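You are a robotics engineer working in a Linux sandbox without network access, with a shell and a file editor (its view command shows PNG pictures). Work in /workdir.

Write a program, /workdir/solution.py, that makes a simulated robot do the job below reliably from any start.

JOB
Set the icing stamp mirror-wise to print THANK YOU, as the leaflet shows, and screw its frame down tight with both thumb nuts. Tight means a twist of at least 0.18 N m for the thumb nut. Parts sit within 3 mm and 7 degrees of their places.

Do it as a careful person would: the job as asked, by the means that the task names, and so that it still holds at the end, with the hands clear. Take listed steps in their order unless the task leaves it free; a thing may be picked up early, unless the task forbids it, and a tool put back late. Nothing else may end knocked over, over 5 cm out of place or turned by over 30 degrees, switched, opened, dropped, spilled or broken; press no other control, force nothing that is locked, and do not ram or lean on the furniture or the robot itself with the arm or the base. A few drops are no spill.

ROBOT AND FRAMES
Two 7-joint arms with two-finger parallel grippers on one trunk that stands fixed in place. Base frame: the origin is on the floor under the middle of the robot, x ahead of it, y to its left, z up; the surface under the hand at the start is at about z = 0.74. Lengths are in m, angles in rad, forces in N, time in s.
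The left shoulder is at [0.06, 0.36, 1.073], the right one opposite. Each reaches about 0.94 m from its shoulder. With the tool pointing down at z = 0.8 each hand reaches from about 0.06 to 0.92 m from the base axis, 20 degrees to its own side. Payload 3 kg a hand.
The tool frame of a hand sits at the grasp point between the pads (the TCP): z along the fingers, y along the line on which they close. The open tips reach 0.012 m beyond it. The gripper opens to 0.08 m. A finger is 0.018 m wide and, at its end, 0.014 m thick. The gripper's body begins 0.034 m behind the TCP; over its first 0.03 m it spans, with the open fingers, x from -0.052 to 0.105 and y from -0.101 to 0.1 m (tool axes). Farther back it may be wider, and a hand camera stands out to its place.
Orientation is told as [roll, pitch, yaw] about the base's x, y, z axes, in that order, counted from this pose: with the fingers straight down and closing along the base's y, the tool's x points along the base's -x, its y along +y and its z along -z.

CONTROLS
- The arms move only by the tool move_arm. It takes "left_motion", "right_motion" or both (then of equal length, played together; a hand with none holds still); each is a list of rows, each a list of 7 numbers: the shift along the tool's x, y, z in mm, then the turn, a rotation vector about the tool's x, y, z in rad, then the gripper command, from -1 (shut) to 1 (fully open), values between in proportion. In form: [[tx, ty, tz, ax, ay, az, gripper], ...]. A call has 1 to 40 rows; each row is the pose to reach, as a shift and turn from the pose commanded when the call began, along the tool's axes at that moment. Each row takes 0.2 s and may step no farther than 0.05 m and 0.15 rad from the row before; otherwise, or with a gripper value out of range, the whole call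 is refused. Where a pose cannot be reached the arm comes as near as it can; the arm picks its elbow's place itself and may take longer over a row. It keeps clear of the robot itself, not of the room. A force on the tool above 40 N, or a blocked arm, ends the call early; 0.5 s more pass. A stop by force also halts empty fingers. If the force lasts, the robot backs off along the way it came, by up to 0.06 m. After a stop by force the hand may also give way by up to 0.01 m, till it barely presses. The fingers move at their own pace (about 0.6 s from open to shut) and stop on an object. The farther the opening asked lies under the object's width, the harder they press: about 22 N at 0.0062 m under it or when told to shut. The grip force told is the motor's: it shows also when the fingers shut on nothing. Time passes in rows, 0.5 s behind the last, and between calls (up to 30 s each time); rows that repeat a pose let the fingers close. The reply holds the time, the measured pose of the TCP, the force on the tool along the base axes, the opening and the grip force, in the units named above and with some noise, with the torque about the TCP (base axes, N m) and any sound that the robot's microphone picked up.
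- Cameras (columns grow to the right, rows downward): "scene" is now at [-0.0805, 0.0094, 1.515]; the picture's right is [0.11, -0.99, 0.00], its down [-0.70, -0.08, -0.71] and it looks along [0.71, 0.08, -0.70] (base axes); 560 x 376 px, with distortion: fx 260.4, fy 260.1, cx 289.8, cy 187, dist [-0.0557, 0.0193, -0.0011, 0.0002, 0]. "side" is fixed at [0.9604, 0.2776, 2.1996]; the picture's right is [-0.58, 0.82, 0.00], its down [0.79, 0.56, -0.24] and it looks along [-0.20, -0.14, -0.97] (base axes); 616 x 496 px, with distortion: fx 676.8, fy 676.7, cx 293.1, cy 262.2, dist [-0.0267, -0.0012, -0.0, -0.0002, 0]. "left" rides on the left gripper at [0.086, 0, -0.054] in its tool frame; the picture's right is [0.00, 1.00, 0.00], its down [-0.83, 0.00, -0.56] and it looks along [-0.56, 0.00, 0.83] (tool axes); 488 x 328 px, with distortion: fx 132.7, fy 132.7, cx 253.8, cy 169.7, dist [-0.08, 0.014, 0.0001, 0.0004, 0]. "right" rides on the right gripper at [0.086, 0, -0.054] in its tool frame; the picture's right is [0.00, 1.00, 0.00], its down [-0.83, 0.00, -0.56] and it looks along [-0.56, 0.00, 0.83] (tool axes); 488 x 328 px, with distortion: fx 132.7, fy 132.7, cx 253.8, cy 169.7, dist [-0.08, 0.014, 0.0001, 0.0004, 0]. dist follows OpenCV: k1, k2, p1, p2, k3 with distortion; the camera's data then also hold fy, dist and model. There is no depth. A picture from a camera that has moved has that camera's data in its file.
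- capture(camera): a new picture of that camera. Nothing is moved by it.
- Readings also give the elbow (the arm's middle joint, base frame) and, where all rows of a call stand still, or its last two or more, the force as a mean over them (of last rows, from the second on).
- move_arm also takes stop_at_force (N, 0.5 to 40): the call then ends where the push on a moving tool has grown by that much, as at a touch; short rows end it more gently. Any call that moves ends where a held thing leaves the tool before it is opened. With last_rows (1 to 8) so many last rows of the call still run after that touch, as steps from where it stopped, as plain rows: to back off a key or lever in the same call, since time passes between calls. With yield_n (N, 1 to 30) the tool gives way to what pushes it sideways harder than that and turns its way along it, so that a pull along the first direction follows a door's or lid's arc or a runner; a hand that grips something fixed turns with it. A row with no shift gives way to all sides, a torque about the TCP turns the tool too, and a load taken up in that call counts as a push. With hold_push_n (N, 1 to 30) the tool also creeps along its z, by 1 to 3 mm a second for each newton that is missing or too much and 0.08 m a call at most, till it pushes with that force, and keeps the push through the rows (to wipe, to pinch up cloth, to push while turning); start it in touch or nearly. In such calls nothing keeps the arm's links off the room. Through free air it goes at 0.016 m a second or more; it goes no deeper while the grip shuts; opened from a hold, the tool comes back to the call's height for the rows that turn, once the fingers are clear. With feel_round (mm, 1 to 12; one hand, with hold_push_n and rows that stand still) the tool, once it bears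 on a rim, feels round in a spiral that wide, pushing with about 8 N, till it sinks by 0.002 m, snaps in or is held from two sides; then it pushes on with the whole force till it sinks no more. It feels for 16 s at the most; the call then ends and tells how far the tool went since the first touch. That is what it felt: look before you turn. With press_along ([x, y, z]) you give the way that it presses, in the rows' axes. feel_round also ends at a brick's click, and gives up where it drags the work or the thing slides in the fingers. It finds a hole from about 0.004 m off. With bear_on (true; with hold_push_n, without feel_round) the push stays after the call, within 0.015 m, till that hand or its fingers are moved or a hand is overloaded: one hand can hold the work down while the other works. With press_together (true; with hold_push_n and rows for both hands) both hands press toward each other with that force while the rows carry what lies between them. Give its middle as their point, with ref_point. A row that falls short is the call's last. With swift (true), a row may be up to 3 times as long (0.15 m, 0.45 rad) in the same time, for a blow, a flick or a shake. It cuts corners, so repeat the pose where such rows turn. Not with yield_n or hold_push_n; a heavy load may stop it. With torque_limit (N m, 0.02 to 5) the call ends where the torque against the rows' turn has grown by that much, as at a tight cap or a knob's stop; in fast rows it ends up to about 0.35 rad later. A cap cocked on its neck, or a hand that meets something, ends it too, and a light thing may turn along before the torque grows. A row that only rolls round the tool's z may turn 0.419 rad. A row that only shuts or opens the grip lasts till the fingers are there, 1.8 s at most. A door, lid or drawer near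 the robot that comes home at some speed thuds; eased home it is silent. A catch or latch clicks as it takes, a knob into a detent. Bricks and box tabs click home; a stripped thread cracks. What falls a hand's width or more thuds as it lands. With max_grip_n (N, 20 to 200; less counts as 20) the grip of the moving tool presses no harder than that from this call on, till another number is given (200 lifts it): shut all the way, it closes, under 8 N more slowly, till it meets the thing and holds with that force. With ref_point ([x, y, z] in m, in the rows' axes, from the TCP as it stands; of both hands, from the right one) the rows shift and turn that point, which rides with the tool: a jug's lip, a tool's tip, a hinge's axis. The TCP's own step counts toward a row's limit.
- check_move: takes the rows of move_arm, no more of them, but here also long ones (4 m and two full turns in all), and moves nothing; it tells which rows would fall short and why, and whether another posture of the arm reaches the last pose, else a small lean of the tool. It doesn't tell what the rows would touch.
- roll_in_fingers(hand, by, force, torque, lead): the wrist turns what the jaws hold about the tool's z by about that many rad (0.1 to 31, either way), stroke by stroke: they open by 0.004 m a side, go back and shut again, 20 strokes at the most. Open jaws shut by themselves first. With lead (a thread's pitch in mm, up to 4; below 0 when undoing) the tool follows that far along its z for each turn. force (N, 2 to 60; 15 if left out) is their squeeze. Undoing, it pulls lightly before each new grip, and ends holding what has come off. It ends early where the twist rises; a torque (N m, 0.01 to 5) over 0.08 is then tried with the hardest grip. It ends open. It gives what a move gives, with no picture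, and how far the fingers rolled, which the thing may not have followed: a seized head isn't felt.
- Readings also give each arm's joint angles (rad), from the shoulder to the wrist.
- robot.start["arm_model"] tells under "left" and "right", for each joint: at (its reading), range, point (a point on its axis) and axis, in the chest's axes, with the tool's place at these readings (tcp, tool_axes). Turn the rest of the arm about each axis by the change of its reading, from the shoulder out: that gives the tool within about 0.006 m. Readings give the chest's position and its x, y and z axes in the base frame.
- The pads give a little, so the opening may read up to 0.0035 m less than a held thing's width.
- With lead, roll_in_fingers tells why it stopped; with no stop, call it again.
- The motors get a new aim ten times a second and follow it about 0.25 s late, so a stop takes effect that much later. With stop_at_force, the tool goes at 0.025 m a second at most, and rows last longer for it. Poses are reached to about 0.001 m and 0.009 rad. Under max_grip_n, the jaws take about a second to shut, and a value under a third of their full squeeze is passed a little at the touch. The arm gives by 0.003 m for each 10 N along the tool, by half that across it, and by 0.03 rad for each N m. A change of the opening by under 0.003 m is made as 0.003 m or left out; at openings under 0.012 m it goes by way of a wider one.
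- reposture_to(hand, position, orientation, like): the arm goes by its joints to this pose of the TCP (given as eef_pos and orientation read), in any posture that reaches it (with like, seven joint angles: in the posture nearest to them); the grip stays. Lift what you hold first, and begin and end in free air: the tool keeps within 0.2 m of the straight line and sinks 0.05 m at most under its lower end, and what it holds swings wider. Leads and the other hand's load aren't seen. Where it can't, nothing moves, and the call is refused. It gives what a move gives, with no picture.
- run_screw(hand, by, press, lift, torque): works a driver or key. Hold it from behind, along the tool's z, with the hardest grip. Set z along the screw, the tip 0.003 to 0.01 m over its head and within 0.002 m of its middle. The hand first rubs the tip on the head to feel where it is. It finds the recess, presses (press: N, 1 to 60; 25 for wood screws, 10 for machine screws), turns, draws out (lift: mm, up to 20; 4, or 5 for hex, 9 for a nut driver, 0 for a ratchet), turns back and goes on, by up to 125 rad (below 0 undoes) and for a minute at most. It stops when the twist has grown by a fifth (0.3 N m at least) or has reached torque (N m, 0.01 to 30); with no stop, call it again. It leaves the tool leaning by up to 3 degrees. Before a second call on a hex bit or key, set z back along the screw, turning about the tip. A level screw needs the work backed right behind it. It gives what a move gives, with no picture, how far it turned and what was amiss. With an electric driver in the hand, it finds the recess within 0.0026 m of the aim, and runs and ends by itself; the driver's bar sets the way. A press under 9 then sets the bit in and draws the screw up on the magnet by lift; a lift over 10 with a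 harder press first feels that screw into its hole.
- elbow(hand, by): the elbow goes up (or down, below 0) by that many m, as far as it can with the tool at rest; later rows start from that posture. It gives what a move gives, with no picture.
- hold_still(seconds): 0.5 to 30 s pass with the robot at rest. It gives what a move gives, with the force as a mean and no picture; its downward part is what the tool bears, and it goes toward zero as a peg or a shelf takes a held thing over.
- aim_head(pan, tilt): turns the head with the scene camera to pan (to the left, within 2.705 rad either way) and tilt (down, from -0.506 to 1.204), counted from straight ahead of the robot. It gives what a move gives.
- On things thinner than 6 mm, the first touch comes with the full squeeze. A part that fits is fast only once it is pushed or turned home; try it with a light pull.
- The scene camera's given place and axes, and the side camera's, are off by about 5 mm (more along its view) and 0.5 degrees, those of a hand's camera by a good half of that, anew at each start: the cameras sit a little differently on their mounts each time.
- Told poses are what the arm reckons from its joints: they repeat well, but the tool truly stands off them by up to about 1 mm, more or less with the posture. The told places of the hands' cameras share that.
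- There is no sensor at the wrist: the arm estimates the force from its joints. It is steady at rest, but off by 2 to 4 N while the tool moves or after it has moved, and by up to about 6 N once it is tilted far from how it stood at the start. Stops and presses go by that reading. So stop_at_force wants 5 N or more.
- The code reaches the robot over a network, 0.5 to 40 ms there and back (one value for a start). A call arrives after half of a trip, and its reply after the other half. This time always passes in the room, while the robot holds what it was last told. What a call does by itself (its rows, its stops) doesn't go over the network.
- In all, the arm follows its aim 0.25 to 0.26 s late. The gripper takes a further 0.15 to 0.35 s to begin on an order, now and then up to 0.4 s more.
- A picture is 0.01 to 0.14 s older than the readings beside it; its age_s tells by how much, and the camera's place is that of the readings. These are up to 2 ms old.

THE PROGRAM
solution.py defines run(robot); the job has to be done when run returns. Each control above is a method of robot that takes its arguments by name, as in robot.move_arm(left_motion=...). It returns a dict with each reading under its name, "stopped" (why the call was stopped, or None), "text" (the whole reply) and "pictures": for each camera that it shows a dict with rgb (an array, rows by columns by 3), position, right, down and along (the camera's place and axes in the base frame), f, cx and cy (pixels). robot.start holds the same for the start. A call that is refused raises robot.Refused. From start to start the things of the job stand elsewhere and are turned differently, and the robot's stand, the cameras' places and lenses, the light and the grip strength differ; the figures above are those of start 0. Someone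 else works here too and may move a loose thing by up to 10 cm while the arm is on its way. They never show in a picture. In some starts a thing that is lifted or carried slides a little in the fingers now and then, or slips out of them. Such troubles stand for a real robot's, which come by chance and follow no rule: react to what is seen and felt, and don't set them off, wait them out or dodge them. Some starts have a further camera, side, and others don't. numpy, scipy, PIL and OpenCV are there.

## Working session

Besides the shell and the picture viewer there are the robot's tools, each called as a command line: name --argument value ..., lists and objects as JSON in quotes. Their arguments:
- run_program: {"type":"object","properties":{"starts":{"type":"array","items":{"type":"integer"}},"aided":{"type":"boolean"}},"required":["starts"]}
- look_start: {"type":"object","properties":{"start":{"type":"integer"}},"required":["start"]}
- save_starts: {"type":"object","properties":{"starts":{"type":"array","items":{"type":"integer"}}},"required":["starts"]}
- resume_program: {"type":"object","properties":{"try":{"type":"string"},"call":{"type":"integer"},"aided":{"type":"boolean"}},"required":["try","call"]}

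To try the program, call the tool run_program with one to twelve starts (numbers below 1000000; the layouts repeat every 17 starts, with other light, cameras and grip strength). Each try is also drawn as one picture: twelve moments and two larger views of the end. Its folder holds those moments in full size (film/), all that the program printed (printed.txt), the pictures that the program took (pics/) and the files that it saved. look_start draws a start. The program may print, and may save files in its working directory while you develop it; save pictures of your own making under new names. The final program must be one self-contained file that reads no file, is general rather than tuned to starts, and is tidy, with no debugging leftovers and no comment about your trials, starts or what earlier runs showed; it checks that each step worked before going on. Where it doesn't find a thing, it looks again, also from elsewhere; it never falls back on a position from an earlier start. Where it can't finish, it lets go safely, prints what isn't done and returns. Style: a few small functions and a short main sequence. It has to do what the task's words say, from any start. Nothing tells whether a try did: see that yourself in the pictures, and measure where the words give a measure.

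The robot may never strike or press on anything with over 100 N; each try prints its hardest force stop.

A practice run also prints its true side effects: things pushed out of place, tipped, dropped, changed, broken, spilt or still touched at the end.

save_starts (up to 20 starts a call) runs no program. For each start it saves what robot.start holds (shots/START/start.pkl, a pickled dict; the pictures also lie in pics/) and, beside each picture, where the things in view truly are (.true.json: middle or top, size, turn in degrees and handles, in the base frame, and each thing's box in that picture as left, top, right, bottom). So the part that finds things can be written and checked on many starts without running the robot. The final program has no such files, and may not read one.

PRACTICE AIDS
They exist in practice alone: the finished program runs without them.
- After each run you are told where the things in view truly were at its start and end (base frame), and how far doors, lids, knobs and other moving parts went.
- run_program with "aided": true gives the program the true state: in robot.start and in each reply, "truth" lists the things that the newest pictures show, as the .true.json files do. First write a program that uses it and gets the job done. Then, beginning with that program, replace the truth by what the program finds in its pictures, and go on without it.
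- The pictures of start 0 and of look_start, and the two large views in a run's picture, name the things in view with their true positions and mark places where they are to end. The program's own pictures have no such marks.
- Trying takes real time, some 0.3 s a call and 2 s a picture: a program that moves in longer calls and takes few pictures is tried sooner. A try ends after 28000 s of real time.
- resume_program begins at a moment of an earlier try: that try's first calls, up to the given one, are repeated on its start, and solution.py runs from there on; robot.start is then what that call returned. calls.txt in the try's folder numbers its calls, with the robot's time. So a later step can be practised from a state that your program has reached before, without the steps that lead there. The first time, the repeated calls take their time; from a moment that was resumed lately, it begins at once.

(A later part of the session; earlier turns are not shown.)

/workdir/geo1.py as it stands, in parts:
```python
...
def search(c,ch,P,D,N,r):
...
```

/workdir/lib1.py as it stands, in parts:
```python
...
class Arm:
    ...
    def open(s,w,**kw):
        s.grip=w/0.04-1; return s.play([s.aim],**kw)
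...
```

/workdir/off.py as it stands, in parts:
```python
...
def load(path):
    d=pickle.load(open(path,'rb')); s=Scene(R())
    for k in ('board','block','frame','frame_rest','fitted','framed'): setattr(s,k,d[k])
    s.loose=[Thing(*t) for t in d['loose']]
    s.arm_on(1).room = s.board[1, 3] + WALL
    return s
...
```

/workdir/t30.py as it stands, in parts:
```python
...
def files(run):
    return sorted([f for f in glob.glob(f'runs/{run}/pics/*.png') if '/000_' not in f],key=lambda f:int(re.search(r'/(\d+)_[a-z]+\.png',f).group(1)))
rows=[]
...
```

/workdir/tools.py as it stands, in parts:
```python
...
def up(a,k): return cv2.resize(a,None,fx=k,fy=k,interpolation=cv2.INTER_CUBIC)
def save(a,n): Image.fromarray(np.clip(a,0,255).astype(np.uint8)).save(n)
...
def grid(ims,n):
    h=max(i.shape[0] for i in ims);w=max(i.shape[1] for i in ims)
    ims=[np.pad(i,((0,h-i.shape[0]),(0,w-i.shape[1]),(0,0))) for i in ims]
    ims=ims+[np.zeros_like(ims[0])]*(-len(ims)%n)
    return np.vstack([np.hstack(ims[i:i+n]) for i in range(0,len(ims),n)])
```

```bash
cd /workdir; sed -n 1010,1515p solution.py
```

```text
    return max(fits, key=lambda fit: fit[0])[1]


def overview(scene, shift):
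    """Finds the board, the frame and the block from high up."""
    views = [scene.use(arm).look_at([0.58 - shift, (0.15 - shift) * arm.side], 0, 0, 1.02) for arm in list(scene.arms)]
    scene.board = locate(views, BOARD, spot_slab(views, BLUE, (0.3, 0.165), BOARD_TOP))
    scene.arm_on(1).room = scene.board[1, 3] + WALL
    if scene.framed:
        scene.block = spot_slab(views, STEEL, PLATE.half[:2], BLOCK_TOP + FRAME_SEAT[2, 3]) @ inverse(FRAME_SEAT)
    else:
        scene.frame = spot_frame(views)
        if scene.covered:
            return
        scene.block = spot_slab(views, TEAL, (0.108, 0.049), BLOCK_TOP)
    scene.locate_block(views)


def calibrate(scene, arm):
    """Measures how the camera sits on a hand, from views of the block from all sides."""
    views = scene.use(arm).look_round(scene.block[:3, 3], ROUND_SLAB, CRUISE)
    arm.mount += mount_error(views, [locate([view], BLOCK, locate([view], BLOCK, scene.block, slack=FREE), slack=FREE) for view in views])
    scene.locate_block(views)


def settled(views, merit, kind, T, others):
    """A fit, made exact by knowing that a thing which is nearly level stands flat on the board or the table."""
    if kind == "nut" and T[2, 2] < 0:
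        T = T @ pose(rotation=DOWN)
    if tilt(T) < 0.22:
        half = 5.5 * MM if kind == "nut" else 10 * MM
        foot = T[2, 3] - half
        level = min((TABLE, BOARD_TOP), key=lambda z: abs(z - foot)) if foot < BOARD_TOP + 6 * MM else foot
        T = refine(views, SHAPES[kind], pose([*T[:2, 3], level + half], spin(heading(T))), FLAT, others, radii=(2, 1.5))
    return Thing(merit, kind, T)


def notice(scene, views):
    """Looks in the views for the tiles and nuts that are missing. Gives the spots where they still may be."""
    doubtful = []
    for spot in sorted(busy_spots(views), key=lambda spot: scene.ground(spot) > BOARD_TOP):
        centre = np.r_[spot[:2], scene.ground(spot) + 11 * MM]
        close = best_views(views, centre, 4)
        if len(close) > 1 and not scene.known(centre):
            others = scene.boxes_round(centre)
            thing = settled(close, *recognise(close, centre, WIDE, others), others)
            if thing.merit < POSSIBLE:
                doubtful.append(centre)
            elif not scene.known(thing.pose[:3, 3]):
                scene.loose.append(thing)
        if sum(thing.merit > LIKELY for thing in scene.loose) + len(scene.fitted) >= LOOSE_COUNT:
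            return []
    return [centre for centre in doubtful if scene.ground(centre) < BOARD_TOP]


def survey(scene, shift):
    """Looks over the whole table from near by, and takes stock of the tiles and nuts."""
    views = [scene.use(arm).look_at(scene.board[:2, 3] + [x + shift, (y + shift) * arm.side], yaw, 0.086, 0.875)
             for arm in list(scene.arms) for x, y, yaw in SURVEY]
    scene.board = locate(views, BOARD, scene.board)
    if not scene.framed:
        scene.frame = locate(views, FRAME, scene.frame)
    closes = [best_views(views, thing.pose[:3, 3], 4) for thing in scene.loose]
    scene.loose = [thing for thing, close in zip(scene.loose, closes)
                   if close and best_fit(close, [(0, thing.kind, thing.pose)], 1, ())[0] > LIKELY]
    for rank, centre in enumerate(notice(scene, views)[:8]):
        if not scene.known(centre):
            scene.loose.append(Thing(POSSIBLE / (2 + rank), "tile", pose(centre)))


def examine(scene, arm, thing):
    """Looks at a thing from several sides. Gives what is there now, if anything."""
    centre = thing.pose[:3, 3]
    views = scene.use(arm).look_round(centre, CLOSE_UPS[:4 if thing.kind == "tile" else 3], max(0.825, centre[2] + 0.055))
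    unclear = [other for other in scene.loose if other is not thing and other.merit < POSSIBLE and apart(other.pose, thing.pose) < 0.045]
    scene.loose = [other for other in scene.loose if other not in (thing, *unclear)]
    others = scene.boxes_round(centre)
    fit = recognise(views, centre, NEAR, others)
    if fit[0] < LIKELY:
        fit = max(fit, recognise(views, centre, WIDE, others), key=lambda fit: fit[0])
    thing = settled(views, *fit, others)
    found = thing.merit > POSSIBLE and not scene.known(thing.pose[:3, 3])
    if found:
        scene.loose.append(thing)
    if unclear or not found:
        notice(scene, views)
    return thing if found else None


def find(scene, kind, goals):
    """A loose thing of a kind, just examined, or else a tipped tile that may turn out to be it."""
    def handiness(arm):
        reach = np.linalg.norm(thing.pose[:3, 3] - arm.shoulder)
        return 200 * max(reach - 0.84, 0) + min(fitting_strain(arm, thing.fitting_holds, goals).min(), 2) + reach

    def promising(thing):
        return thing.kind == kind or (thing.kind == "tile" and kind != "nut")

    def rank(thing):
        return thing.kind == kind, promising(thing), min(thing.merit, LIKELY), -apart(thing.pose, goals[0])

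    for shift in SHIFTS:
        tried = []
        while options := [thing for thing in scene.loose if thing not in tried and (promising(thing) or thing.merit < SURE or shift)]:
            thing = max(options, key=rank)
            seen = examine(scene, min(scene.arms, key=handiness), thing)
            if seen and promising(seen):
                return seen
            tried.append(seen)
            gone = not seen and thing.merit > LIKELY and not any(other.kind == kind for other in scene.loose)
            if gone or len(tried) > 2 * LOOSE_COUNT:
                break
        overview(scene, shift)
        survey(scene, shift)
    raise Failure(f"the {kind} was not found")


# ---------------------------------------------------------------- the job

NUDGES = np.array([(0, 0), (1, 0), (-1, 0), (0, 1), (0, -1)]) * 1.3 * MM
NUT_OPENING, NUT_DOWN = 35 * MM, 1.5 * MM
HOLD = 12  # N, with which one hand holds the block down while the other turns a nut.
TWIST = 0.25  # N m. It is over the 0.18 that is asked, because the arm feels a twist only roughly.


def seats_of(kind, seat):
    """A seat on the block, and its half turn if the thing looks the same that way round."""
    return [seat, seat @ pose(rotation=spin(np.pi))][:2 if kind in ("H", "N", "O") else 1]


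def take(arm, grasp):
    """Grips a thing and gives its pose in the tool frame."""
    arm.opening = grasp.opening
    arm.travel(raised(grasp.tool))
    if not arm.go(grasp.tool, stop_at_force=12) and apart(arm.at, grasp.tool) > 4 * MM:
        raise Trouble("the fingers met something on their way down")
    arm.settle(grasp.tool, MM)
    arm.grip(0)
    if arm.read("width") < grasp.width / 2:
        raise Trouble("the fingers shut on nothing")
    return moved(grasp.held, carry(inverse(arm.at), grasp.tool[:3, 3]) * [1, 0, 1])


def holding(arm):
    return arm.opening == 0 and arm.read("width") > 1.5 * MM


def put_down(arm, thing, held, release):
    """Lets go of a thing on the board and notes how it will lie."""
    arm.travel(raised(release))
    arm.go(moved(release, 0.5 * MM * UP), stop_at_force=8)
    T, faces = arm.at @ held, thing.handling.faces
    face = T[:3, :3] @ faces[np.argmax(faces @ T[2, :3])]
    thing.pose = pose([*T[:2, 3], BOARD_TOP + 0.009], rot(swing(face, UP)) @ T[:3, :3])
    arm.grip(arm.read("width") + 16 * MM)
    arm.rise()


def after_slide(view, arm, thing, held):
    """A held thing's pose in the tool frame, allowing for how far it is seen to have slid down in the fingers."""
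    slides = np.arange(-3, 10) * MM
    slide = slides[agreement([view], SHAPES[thing.kind], arm.at @ moved(held, np.outer(slides, UP))).argmax()]
    return moved(held, (slide - 0.5 * MM) * UP) if slide > 2.5 * MM else held


def fit(scene, arm, thing, held, seats):
    """Lowers the thing in the hand into its seat on the block and lets go."""
    seat = min(seats, key=lambda seat: arm.strain(scene.block @ seat @ inverse(held)))
    arm.travel(raised(scene.block @ seat @ inverse(held)))
    view = arm.look()
    held = after_slide(view, arm, thing, held)
    view.blinds += placed(arm.at @ held, SHAPES[thing.kind].boxes)
    scene.locate_block([view])
    goal = scene.block @ seat @ inverse(held)
    for nudge in NUDGES:
        aim = goal @ pose([*nudge, 0])
        if not arm.go(moved(aim, 8 * MM * UP), stop_at_force=10):
            break
        arm.settle(moved(aim, 8 * MM * UP))
        arm.go(moved(aim, -0.5 * MM * UP), stop_at_force=12)
        if holding(arm) and arm.at[2, 3] < goal[2, 3] + 3 * MM:
            thing.pose = scene.block @ seat
            arm.grip(arm.read("width") + 8 * MM)
            return arm.rise()
    raise Trouble(f"the {thing.kind} did not go into its place")


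def seated(scene, thing, seats):
    if thing.kind == "nut":
        return apart(thing.pose, scene.block @ seats[0]) < 4 * MM and tilt(thing.pose) < 0.1
    return any(apart(thing.pose, scene.block @ seat) < 2 * MM and tilt(thing.pose) < 0.1
               and abs(wrap(heading(thing.pose) - heading(scene.block @ seat))) < 0.1 for seat in seats)


def looks_like(views, kind, T):
    return (yellowness(views, T) if kind == "nut" else likeness(views, kind, T)) > 0.5


def check_seat(scene, arm, thing, seats):
    """Looks at a thing that was just let go of in its seat."""
    view = arm.look()
    scene.locate_block([view])
    others = scene.boxes_round(thing.pose[:3, 3], thing)
    thing.pose = refine([view], SHAPES[thing.kind], thing.pose, FLAT, others)
    return looks_like([view], thing.kind, thing.pose) and seated(scene, thing, seats)


def let_go(arm):
    """Frees a hand. What it holds is first lowered till it rests."""
    if holding(arm):
        arm.go(pose([*arm.aim[:2, 3], TABLE + 0.016], arm.aim[:3, :3]), stop_at_force=8)
        arm.grip(arm.read("width") + 8 * MM)
    arm.rise()


def persist(scene, attempt, *arguments):
    """Repeats an attempt till it tells of success. After a trouble it frees the hands and looks round afresh."""
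    troubles = []
    for _ in range(20):
        try:
            if attempt(scene, *arguments):
                return
        except Trouble as trouble:
            troubles.append(trouble)
            if len(troubles) > 6:
                break
            with suppress(Trouble):
                for arm in scene.arms:
                    let_go(arm)
                overview(scene, SHIFTS[len(troubles) % 3])
                if len(troubles) % 3 == 0:
                    survey(scene, 0.02)
    raise Failure(troubles[-1] if troubles else "the step did not come out right in many tries")


def handle(scene, thing, kind, seats, fitters):
    """Takes a thing to its seat if one grasp will do, else to a better place. Tells whether it is seated."""
    goals = [scene.block @ seat for seat in seats]
    grasps, relief = grasps_of(thing, scene.relief(thing)), scene.relief(thing, without=thing)
    plan = plan_fitting(thing, grasps, goals, [arm for arm in scene.arms if arm in fitters])
    if thing.kind != kind or plan.cost > 15:
        regrasp = plan_regrasp(thing, grasps, relief, goals, scene.arms, fitters)
        plan = regrasp if thing.kind != kind or regrasp.cost < plan.cost else plan
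    if plan.cost > 200:
        raise Trouble(f"the {kind} lies where it cannot be gripped")
    arm = scene.use(plan.arm)
    held = take(arm, plan.grasp)
    try:
        if plan.release is not None:
            put_down(arm, thing, held, plan.release)
            return False
        fit(scene, arm, thing, held, seats)
    except Trouble:
        thing.pose = pose([*arm.at[:2, 3], scene.ground(arm.at[:3, 3]) + 0.011])
        if holding(arm):
            grasp = Grasps(*(np.array([column]) for column in plan.grasp._replace(held=held)))
            put_down(arm, thing, held, plan_regrasp(thing, grasp, relief, goals, [arm], fitters).release)
        raise
    return check_seat(scene, arm, thing, seats)


def bring(scene, kind, seat, fitters):
    """Finds a tile or a nut and takes it one move toward its seat on the block. Tells whether it is there."""
    seats = seats_of(kind, seat)
    thing = find(scene, kind, [scene.block @ seat for seat in seats])
    if not (thing.kind == kind and seated(scene, thing, seats) or handle(scene, thing, kind, seats, fitters)):
        return False
    scene.loose.remove(thing)
    scene.fitted.append((kind, seat))
    return True


def draw_block_near(scene):
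    """Slides the block toward the robot till every pocket and stud is in reach of an upright hand."""
    def strain(block):
        tile, nut = (Thing(0, kind, None).fitting_holds for kind in ("tile", "nut"))
        pockets = [min(fitting_strain(arm, tile, [block @ seat]).min() for arm in scene.arms) for _, seat in TYPE]
        studs = [fitting_strain(arm, nut, [block @ moved(stud_of(arm), [0, 6 * MM, 0])]).min() for arm in scene.arms]
        return max(pockets + studs)

    for _ in range(3):
        if strain(scene.block @ pose([0, 3 * MM, 0])) == 0:
            return
        gap = -carry(inverse(scene.block) @ scene.frame, CORNERS * PLATE.half)[:, 1].max() - 0.052
        ways = np.arange(0, max(min(gap - 0.006, 0.04), MM), MM)
        way = min(ways, key=lambda way: strain(scene.block @ pose([0, 8 * MM - way, 0])))
        if way < 2 * MM:
            return
        arm = scene.use(scene.arm_on(scene.block[1, 3]))
        hook = tool([0, -ROW * MM, 9.3 * MM], np.pi / 2)
        arm.opening = 0.0775
        arm.travel(raised(scene.block @ hook))
        scene.locate_block([arm.look()])
        if arm.go(scene.block @ hook, stop_at_force=8):
            arm.go(scene.block @ moved(hook, [0, -way - 4 * MM, 0]), stop_at_force=15)
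            scene.block = pose([*(arm.at @ inverse(moved(hook, [0, -4 * MM, 0])))[:2, 3], BLOCK_TOP], scene.block[:3, :3])
            arm.go(scene.block @ hook)
        arm.rise()
        scene.locate_block([arm.look()])


def check_type(scene):
    """Looks at every tile on the block. Those that do not seem as the leaflet shows them count as loose again."""
    views = scene.use(scene.arms[0]).look_round(scene.block[:3, 3], OVER_BLOCK, CRUISE)
    scene.locate_block(views)
    fitted, scene.fitted = scene.fitted, []
    for kind, seat in fitted:
        if looks_like(views, kind, scene.block @ seat):
            scene.fitted.append((kind, seat))
        else:
            scene.loose.append(Thing(SURE, kind, scene.block @ seat))


def fill_pockets(scene):
    for glyph, seat in TYPE:
        if not any(apart(seat, filled) < MM for _, filled in scene.fitted):
            persist(scene, bring, glyph, seat, list(scene.arms))


def set_type(scene):
    """Fills the far row and then the near row, looks them over and puts right what is amiss."""
    fill_pockets(scene)
    check_type(scene)
    fill_pockets(scene)
    return True


def hover(scene, arm, spot, opening):
    """Takes a hand over a spot on the block and looks where the block is."""
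    arm.opening = opening
    arm.travel(raised(scene.block @ spot))
    view = arm.look()
    scene.locate_block([view])
    return view


def lower_frame(scene, arm, held):
    """Lowers the frame in the hand over the tiles and the studs. Tells whether it went home."""
    arm.travel(raised(scene.block @ FRAME_SEAT @ inverse(held)))
    for nudge in NUDGES:
        held = inverse(arm.at) @ locate([arm.look()], FRAME, arm.at @ held, slack=PINCHED)
        goal = scene.block @ FRAME_SEAT @ pose([*nudge, 0]) @ inverse(held)
        arm.settle(moved(goal, 24 * MM * UP))
        arm.go(goal, stop_at_force=8)
        scene.frame = refine([arm.look()], FRAME, arm.at @ held, FREE, scene.fitted_boxes(), COARSE_TO_FINE)
        if arm.at[2, 3] < goal[2, 3] + 3.5 * MM and tilt(scene.frame) < 0.06:
            return True
        arm.rise()
    return False


def check_frame(scene, arm):
    """Looks from two sides whether the frame lies flat on the block."""
    views = arm.look_round(scene.block[:3, 3], OVER_BLOCK, CRUISE)
    scene.block = refine(views, STAMP, scene.block, FLAT, radii=COARSE_TO_FINE)
    seat = scene.block @ FRAME_SEAT
    rim = refine(views, RIM, seat, FREE, scene.fitted_boxes(), COARSE_TO_FINE)
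    scene.framed = agreement(views, RIM, rim[None]).item() > POSSIBLE and apart(rim, seat) < 4 * MM and tilt(rim) < 0.04
    if scene.framed:
        scene.frame = seat
    return scene.framed


def take_frame(scene, arm, lip):
    arm.opening = 14 * MM
    arm.travel(raised(scene.frame @ lip))
    scene.frame = locate([arm.look()], FRAME, scene.frame, slack=FREE if tilt(scene.frame) else FLAT)
    return take(arm, Grasps(scene.frame @ lip, inverse(lip), 14 * MM, 3 * MM, 0))


def lay_frame(scene):
    """Lays the frame on the block, held by its near lip. If it has fallen or will not go home, it goes back first."""
    arm = scene.use(scene.arm_on(scene.frame_rest[1, 3]))
    if scene.covered and check_frame(scene, arm):
        return True
    lip = tool([0, -50.5 * MM, 13 * MM], np.pi / 2 * (1 - arm.side))
    fallen = apart(scene.frame, scene.frame_rest) > 15 * MM or tilt(scene.frame) > 0.1
    if not fallen:
        hover(scene, arm, FRAME_SEAT @ lip, 14 * MM)
    held = take_frame(scene, arm, lip)
    if not fallen and lower_frame(scene, arm, held):
        arm.grip(7.5 * MM)
        arm.rise()
        if not check_frame(scene, arm):
            raise Trouble("the frame does not lie flat on the block")
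        return True
    arm.travel(raised(scene.frame_rest @ lip))
    let_go(arm)
    overview(scene, 0)
    scene.frame_rest = scene.frame
    set_type(scene)
    return False


def stud_of(arm):
    """Where a nut rests on the stud at an arm's end of the block, before it is turned."""
    return pose([-arm.side * STUD * MM, 0, 14.8 * MM], spin(np.pi / 2))


def nut_gap(scene, arm):
    """How far the nut at an arm's end of the block stands off the frame. Infinite if there is no nut."""
    view = hover(scene, scene.use(arm), stud_of(arm) @ tool([0, 0, 0]), NUT_OPENING)
    halfway = scene.block @ moved(stud_of(arm), -3 * MM * UP)
    nut = refine([view], NUT, halfway, np.array([0.5, 0.5, 5, 0, 0, 0]) * MM, radii=(5, 3, 2, 1.5))
    return nut[2, 3] - 5.5 * MM - scene.frame[2, 3] if merit([view], "nut", nut) > POSSIBLE else np.inf


def reach_for_nut(scene, arm):
    """Puts an arm's fingers round its nut, while the other bears down on the frame so that the block cannot turn."""
    holder = scene.use(scene.arm_on(-arm.side))
    spot = tool([arm.side * 93 * MM, -34 * MM, 16 * MM], np.pi / 2 * (1 + arm.side))
    hover(scene, holder, spot, 0)
    leaning_away = scene.block @ spot @ pose(rotation=rot([0, -0.45, 0]))
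    holder.go(raised(leaning_away))
    holder.go(leaning_away, stop_at_force=8)
    holder.play(np.array([holder.aim] * 5), hold_push_n=HOLD, press_along=(-holder.aim[2, :3]).tolist(), bear_on=True)
    holder.aim = holder.at
    scene.arms.reverse()
    spot = stud_of(arm) @ tool([0, 0, 6 * MM])
    hover(scene, arm, spot, NUT_OPENING)
    if not arm.go(scene.block @ spot, stop_at_force=10) and apart(arm.at, scene.block @ spot) > 3 * MM:
        raise Trouble("the fingers met something on their way down to the nut")


def centre_on_nut(scene, arm, height, yaw):
    """Sets the open fingers afresh round the nut, since the block gives a little as the nut is turned."""
    arm.opening = NUT_OPENING
    arm.go(tool([*arm.aim[:2, 3], BLOCK_TOP + height], yaw))
    arm.mind_elbow()
    scene.locate_block([arm.look()])
    arm.settle(tool([*(scene.block @ stud_of(arm))[:2, 3], BLOCK_TOP + height], yaw), 0.6 * MM)
    if arm.readings[f"{scene.arms[1].name}_contact_force"][2] < HOLD / 2:
        raise Trouble("the other hand does not hold the block down")


def screw_on(scene, arm):
    """Puts a nut on the stud at an arm's end of the block and runs it down. One that binds is turned back."""
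    if nut_gap(scene, arm) == np.inf:
        scene.fitted = [(kind, seat) for kind, seat in scene.fitted if apart(seat, stud_of(arm)) > MM]
        persist(scene, bring, "nut", stud_of(arm), [arm])
    reach_for_nut(scene, arm)
    for _ in range(4):
        centre_on_nut(scene, arm, 21 * MM, 0)
        if arm.roll(20, torque=TWIST):
            break
    gap = nut_gap(scene, arm)
    if NUT_DOWN < gap < np.inf:
        reach_for_nut(scene, arm)
        arm.roll(-20)
        let_go(arm)
    return gap < NUT_DOWN


def wring(scene, arm, twist, stops, strokes):
    """Turns a nut in slow strokes with the full grip, till so many of them have met a twist. Tells whether they did."""
    for _ in range(strokes):
        centre_on_nut(scene, arm, 19 * MM, 0.4)
        arm.opening = 0
        stops -= not arm.play(arm.aim @ pose(rotation=spin(0.05 * np.r_[[0] * 5, 1:17])), torque_limit=twist)
        arm.grip(NUT_OPENING)
        if not stops:
            break
    return not stops


def tighten(scene, arm):
    """Draws a nut up tight, and then as much further as the grip allows, short of harm."""
    reach_for_nut(scene, arm)
    for _ in range(3):
        if wring(scene, arm, TWIST - 0.04, 3, 6):
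            wring(scene, arm, TWIST + 0.1, 3, 6)
            return nut_gap(scene, arm) < NUT_DOWN
        centre_on_nut(scene, arm, 21 * MM, 0)
        arm.roll(20, torque=TWIST)
    raise Failure(f"the {arm.name} nut does not feel tight")


def prepare(scene):
    """Finds everything, and brings the block into reach."""
    overview(scene, 0)
    scene.frame_rest = scene.frame
    for arm in list(scene.arms):
        calibrate(scene, arm)
    draw_block_near(scene)
    survey(scene, 0)
    scene.frame_rest = scene.frame
    return True


def run(robot):
    scene = Scene(robot)
    left, right = scene.arms
    steps = [("finding the stamp", prepare), ("setting the tiles", set_type), ("laying the frame", lay_frame),
             ("screwing on the left nut", screw_on, left), ("screwing on the right nut", screw_on, right),
             ("tightening the left nut", tighten, left), ("tightening the right nut", tighten, right)]
    try:
        while steps:
            persist(scene, *steps[0][1:])
            steps.pop(0)
        print("Done: the stamp is set and screwed down.")
    except Failure as failure:
        print(f"Stopped, because {failure}. Not done: {', '.join(name for name, *_ in steps)}.")
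    for arm in scene.arms:
        with suppress(Trouble):
            let_go(arm)
            arm.park()
```

```bash
cd /workdir; cat > t32.py <<'E'
import glob,re,json
for run in sorted(glob.glob('runs/04[234]_start*'),key=lambda r:int(r.split('start')[1])):
    fs=sorted([f for f in glob.glob(run+'/pics/*.json') if '/000_' not in f],key=lambda f:int(re.search(r'/(\d+)_[a-z]+\.json',f).group(1)))
    high=[f.split('/')[-1][:-5] for f in fs if json.load(open(f))['position'][2]>1.03]
    print(run[5:],len(fs),'pictures; looks from high up after the first:',(len(high)-2)/2,high[2:])
E
python t32.py
```

```text
042_start100 145 pictures; looks from high up after the first: 1.0 ['538_right', '544_left']
042_start101 179 pictures; looks from high up after the first: 1.0 ['845_right', '852_left']
042_start102 191 pictures; looks from high up after the first: 1.0 ['396_right', '399_left']
042_start103 151 pictures; looks from high up after the first: 0.0 []
042_start104 146 pictures; looks from high up after the first: 0.0 []
042_start105 145 pictures; looks from high up after the first: 0.0 []
043_start106 163 pictures; looks from high up after the first: 0.0 []
043_start107 177 pictures; looks from high up after the first: 2.0 ['169_left', '172_right', '201_left', '204_right']
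043_start108 174 pictures; looks from high up after the first: 2.0 ['447_left', '450_right', '476_left', '479_right']
043_start109 157 pictures; looks from high up after the first: 0.0 []
043_start110 160 pictures; looks from high up after the first: 1.0 ['262_left', '265_right']
043_start111 161 pictures; looks from high up after the first: 1.0 ['736_left', '739_right']
044_start112 174 pictures; looks from high up after the first: 2.0 ['373_left', '376_right', '775_left', '778_right']
044_start113 163 pictures; looks from high up after the first: 0.0 []
044_start114 144 pictures; looks from high up after the first: 0.0 []
044_start115 150 pictures; looks from high up after the first: 1.0 ['518_left', '521_right']
044_start116 161 pictures; looks from high up after the first: 0.0 []
```

```bash
cd /workdir; cat > t33.py <<'E'
from tools import *
import re
def num(f): return int(re.search(r'/(\d+)_[a-z]+\.png',f).group(1))
ev=[('043_start107',169),('043_start107',201),('043_start108',447),('043_start108',476),('043_start110',262),('043_start111',736),('044_start112',373),('044_start112',775),('044_start115',518),('042_start100',538),('042_start101',845),('042_start102',396)]
for part in range(3):
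    ims=[]
    for run,n in ev[4*part:4*part+4]:
        fs=sorted([f for f in glob.glob(f'runs/{run}/pics/*.png') if '/000_' not in f],key=num)
        i=[num(f) for f in fs].index(n)
        for f in (fs[i-2],fs[i-1],fs[i],fs[i+2]):
            im=load(f)['rgb'][:270,50:450].copy()
            cv2.putText(im,run[9:]+' '+f.split('/')[-1][:-4],(5,15),0,0.5,(255,255,0),1)
            ims.append(im)
    save(grid(ims,4),f'v/ev{part}.png')
E
python t33.py
```

```text
(no output)
```

View /workdir/v/ev0.png

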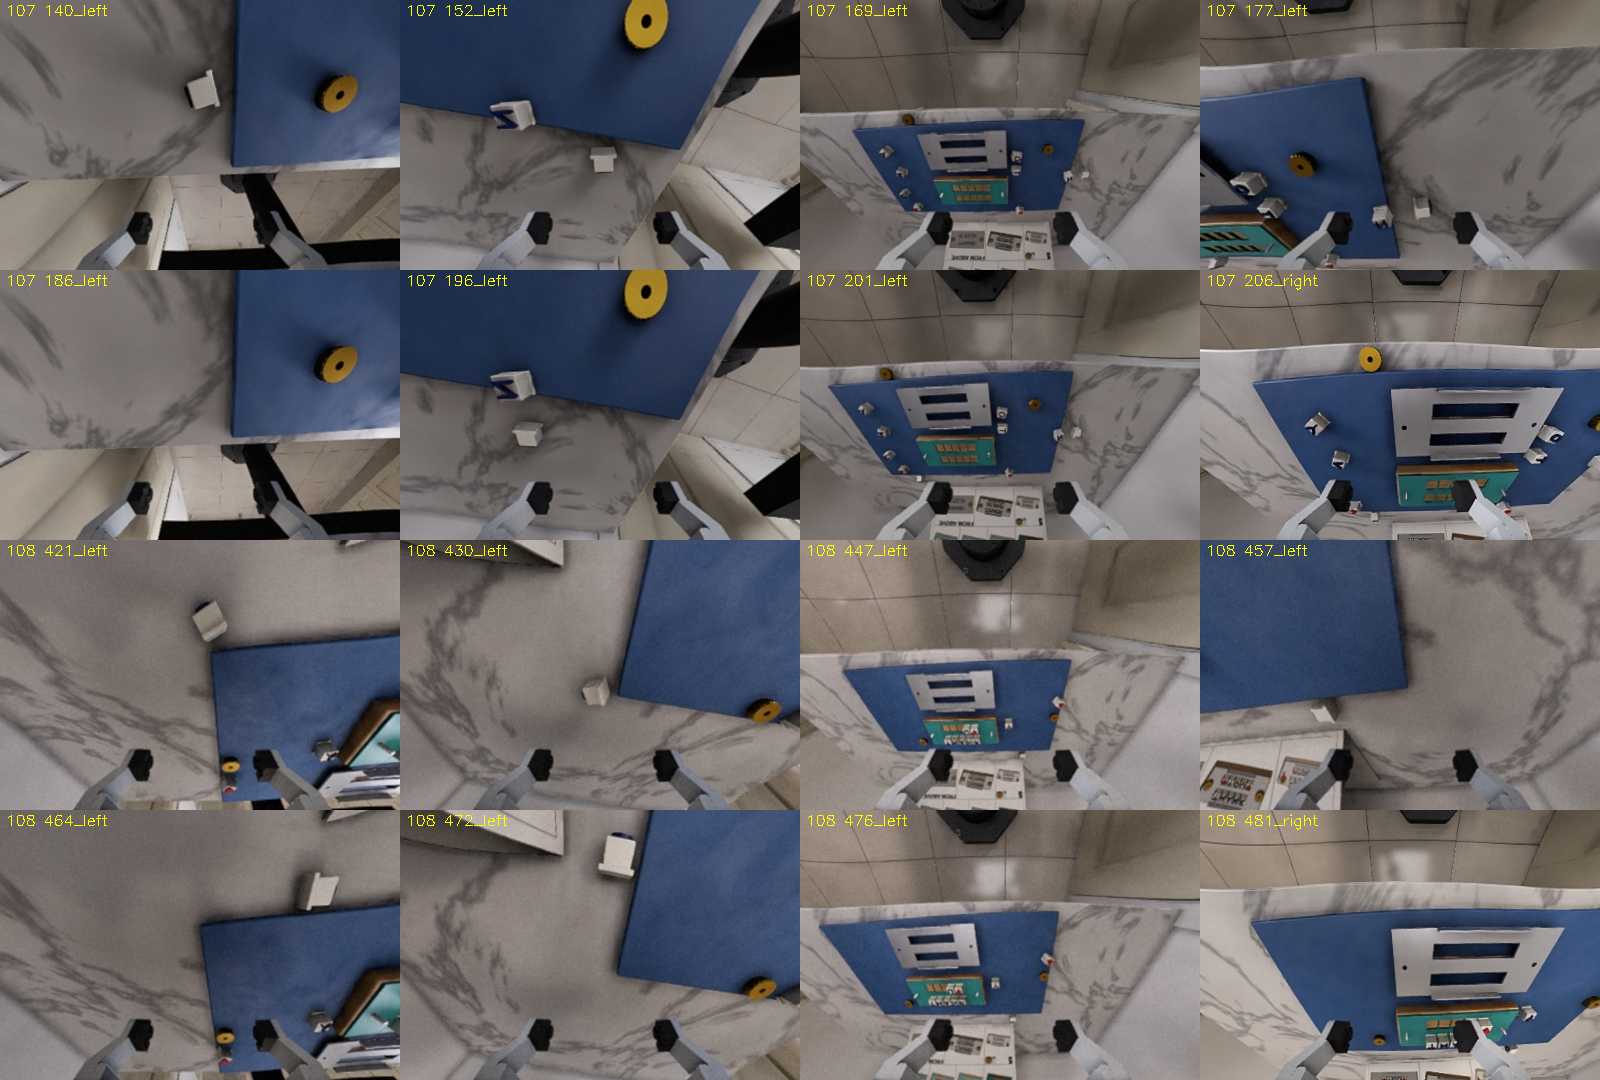

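View /workdir/v/ev1.png

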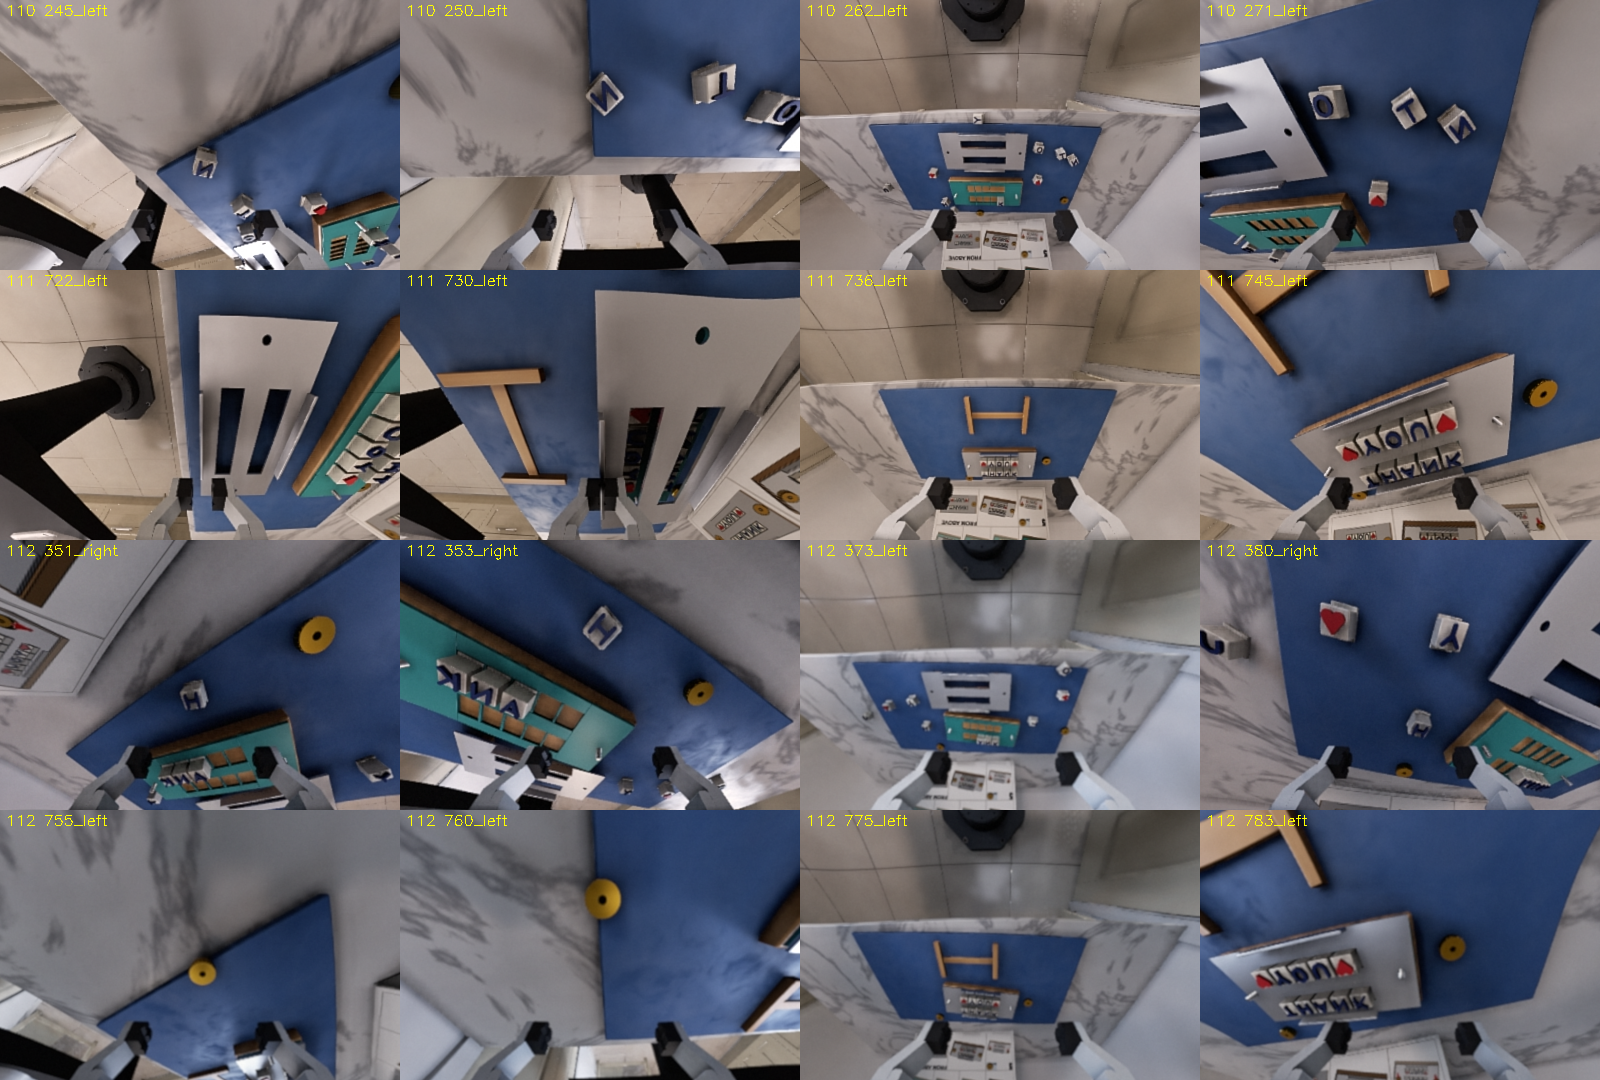

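View /workdir/v/ev2.png

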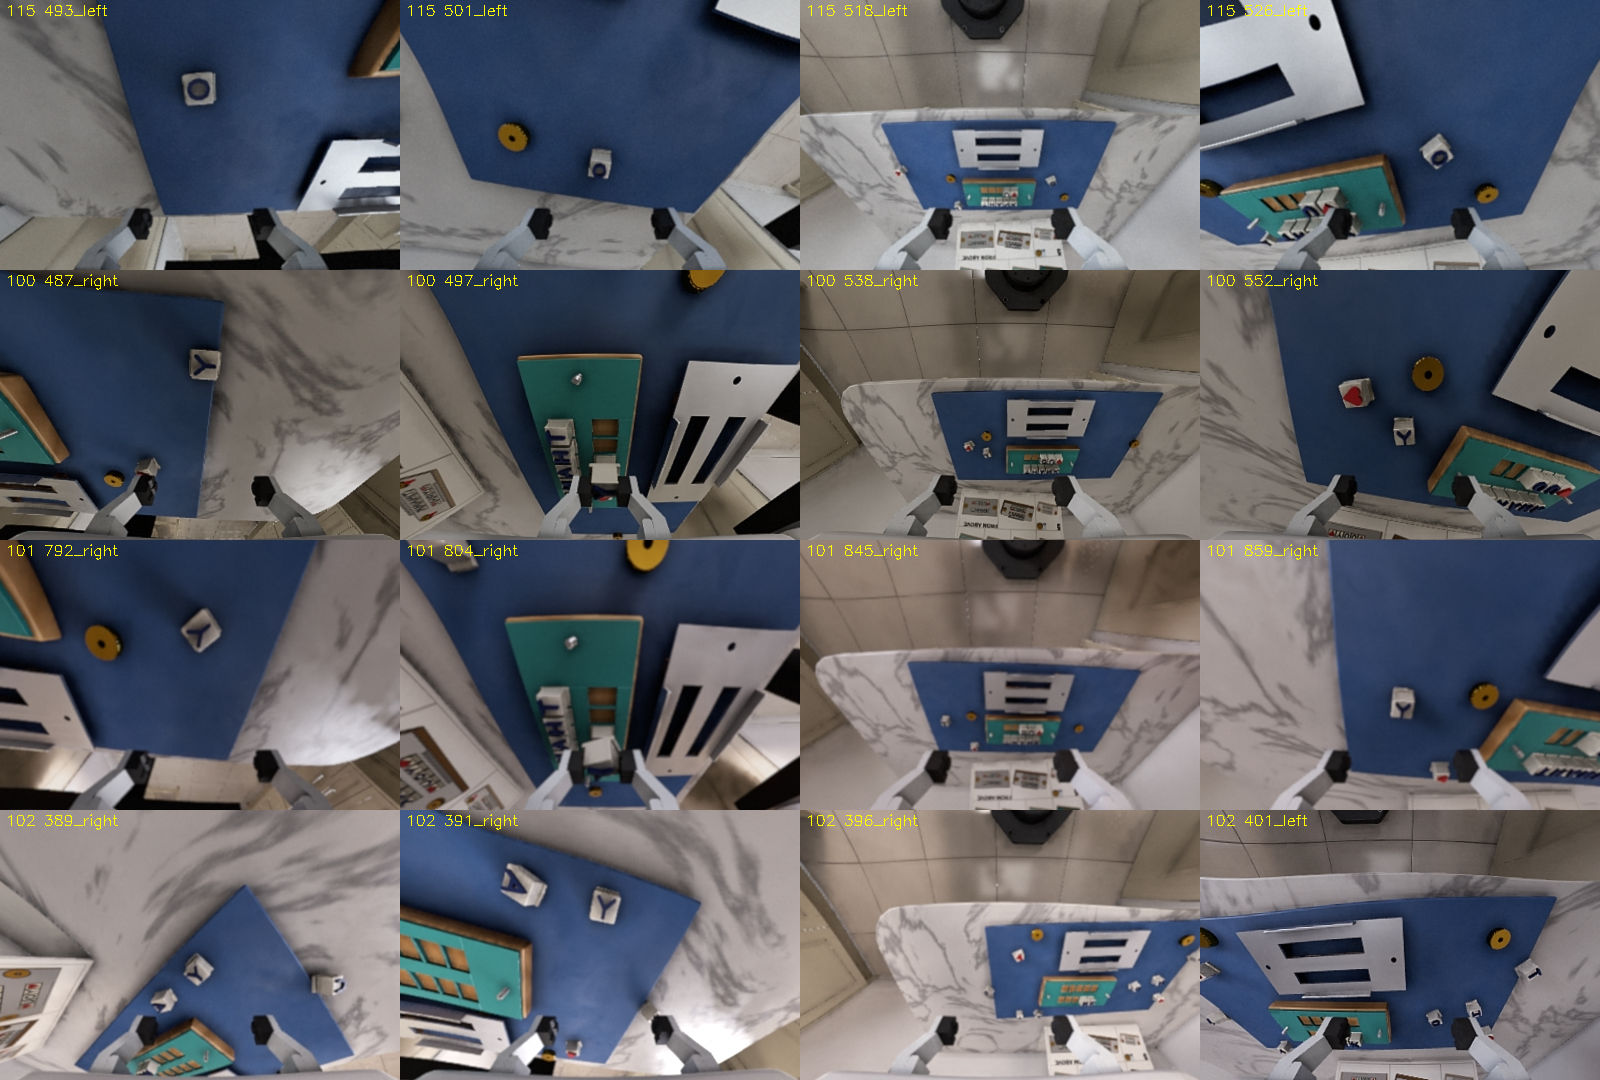

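```bash
cd /workdir; cat > t34.py <<'E'
import glob,re,json
def num(f): return int(re.search(r'/(\d+)_[a-z]+\.json',f).group(1))
ev=[('043_start107',169),('043_start107',201),('043_start108',447),('043_start108',476),('043_start110',262),('043_start111',736),('044_start112',373),('044_start112',775),('044_start115',518)]
for run,n in ev:
    fs=sorted([f for f in glob.glob(f'runs/{run}/pics/*.json') if '/000_' not in f],key=num)
    i=[num(f) for f in fs].index(n)
    calls=[l.split() for l in open(f'runs/{run}/calls.txt')]
    caps=[k for k,c in enumerate(calls) if c[3]=='capture']
    assert len(caps)==len(fs)
    a,b=caps[i-1],caps[i]
    print(run,n,'calls',calls[a][0],'-',calls[b][0],' '.join(f"{calls[k][3][:4]}:{float(calls[k][1])-float(calls[k-1][1]):.1f}" for k in range(a+1,b+1)))
E
python t34.py; sed -n 992,999p solution.py; python -c "
from tools import *
save(up(load('runs/043_start111/pics/730_left')['rgb'][:290,90:430],3),'v/f111.png')"
```

```text
043_start107 169 calls 126 - 141 elbo:3.8 move:2.9 move:2.0 elbo:0.8 move:1.5 elbo:1.2 move:1.3 move:3.6 move:0.8 move:1.3 move:1.1 elbo:0.9 move:1.3 move:2.6 capt:0.0
043_start107 201 calls 165 - 169 elbo:10.2 move:3.0 move:1.5 capt:0.1
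043_start108 447 calls 385 - 401 move:5.0 move:2.2 move:2.0 move:2.0 elbo:1.0 move:2.1 move:3.6 move:0.7 move:1.1 move:1.2 elbo:1.0 move:0.5 move:2.1 move:2.6 move:1.7 capt:0.0
043_start108 476 calls 425 - 428 move:16.4 move:1.7 capt:0.1
043_start110 262 calls 215 - 226 elbo:2.6 move:2.7 move:2.6 move:3.0 move:0.7 move:1.1 move:0.9 elbo:0.8 move:1.4 move:2.7 capt:0.0
043_start111 736 calls 675 - 681 move:2.3 move:1.5 move:0.9 move:2.9 move:1.1 capt:0.0
044_start112 373 calls 311 - 330 elbo:2.4 move:2.9 move:3.0 move:1.9 move:2.1 move:2.7 move:3.1 move:0.7 move:0.7 move:3.1 move:0.7 move:1.1 move:0.9 elbo:0.9 move:1.7 move:2.9 move:2.9 move:1.3 capt:0.0
044_start112 775 calls 704 - 719 elbo:1.3 move:1.7 elbo:0.8 move:2.2 move:2.5 elbo:0.8 move:1.5 move:3.3 move:0.7 move:1.6 move:1.1 elbo:1.1 move:1.5 move:2.7 capt:0.0
044_start115 518 calls 453 - 469 elbo:2.5 move:2.9 move:2.9 elbo:0.9 move:2.9 elbo:1.4 move:1.7 move:3.0 move:0.8 move:1.1 move:0.9 elbo:0.8 move:1.8 move:2.9 move:2.6 capt:0.0
def locate(views, shape, T, others=(), slack=FLAT):
    """The pose of the board, the block or the frame, which has to be near the one given."""
    T = refine(views, shape, T, slack, others, radii=COARSE_TO_FINE)
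    if agreement(views, shape, T[None]).item() < 0.3:
        raise Trouble("a part of the stamp is not where it was seen")
    return T
```

View /workdir/v/f111.png

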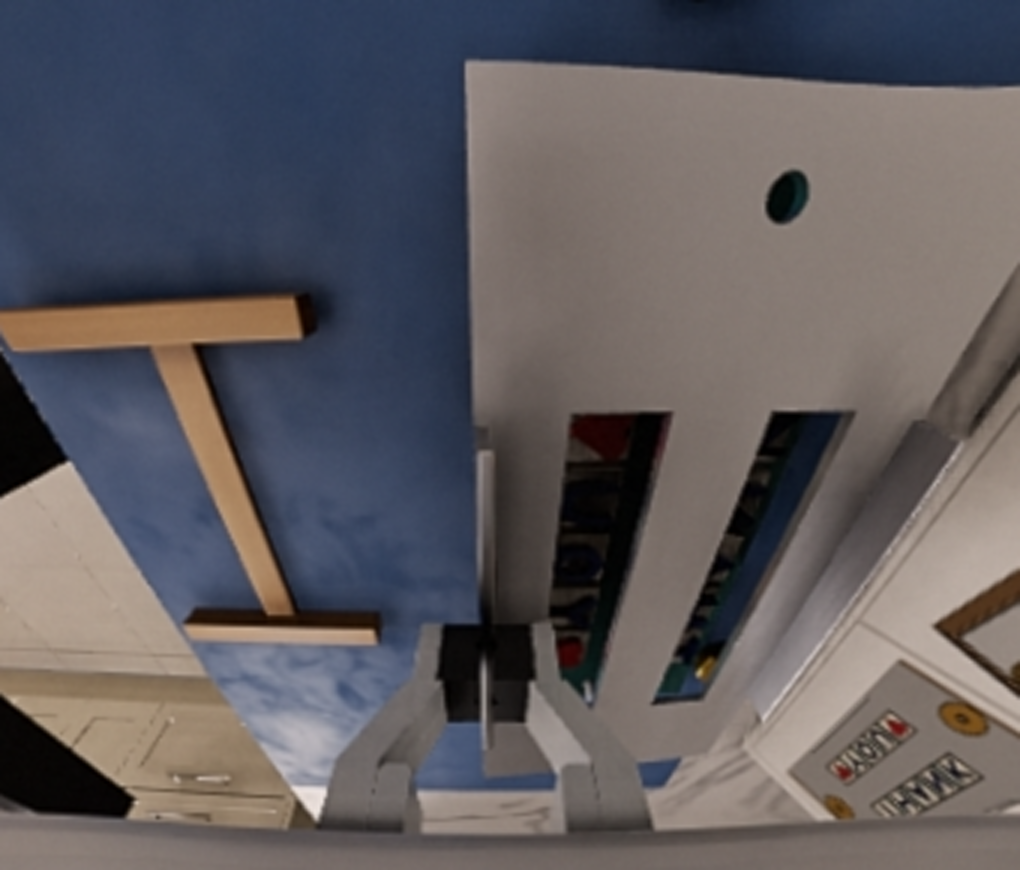

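```bash
cd /workdir; for d in runs/04[234]_start*; do cmp -s solution.py $d/solution.py || echo "differs: $d"; done; echo compared; python -m py_compile solution.py && echo compiles; grep -c "open(\|pickle\|np.load\|truth" solution.py
```

```text
compared
compiles
0
```

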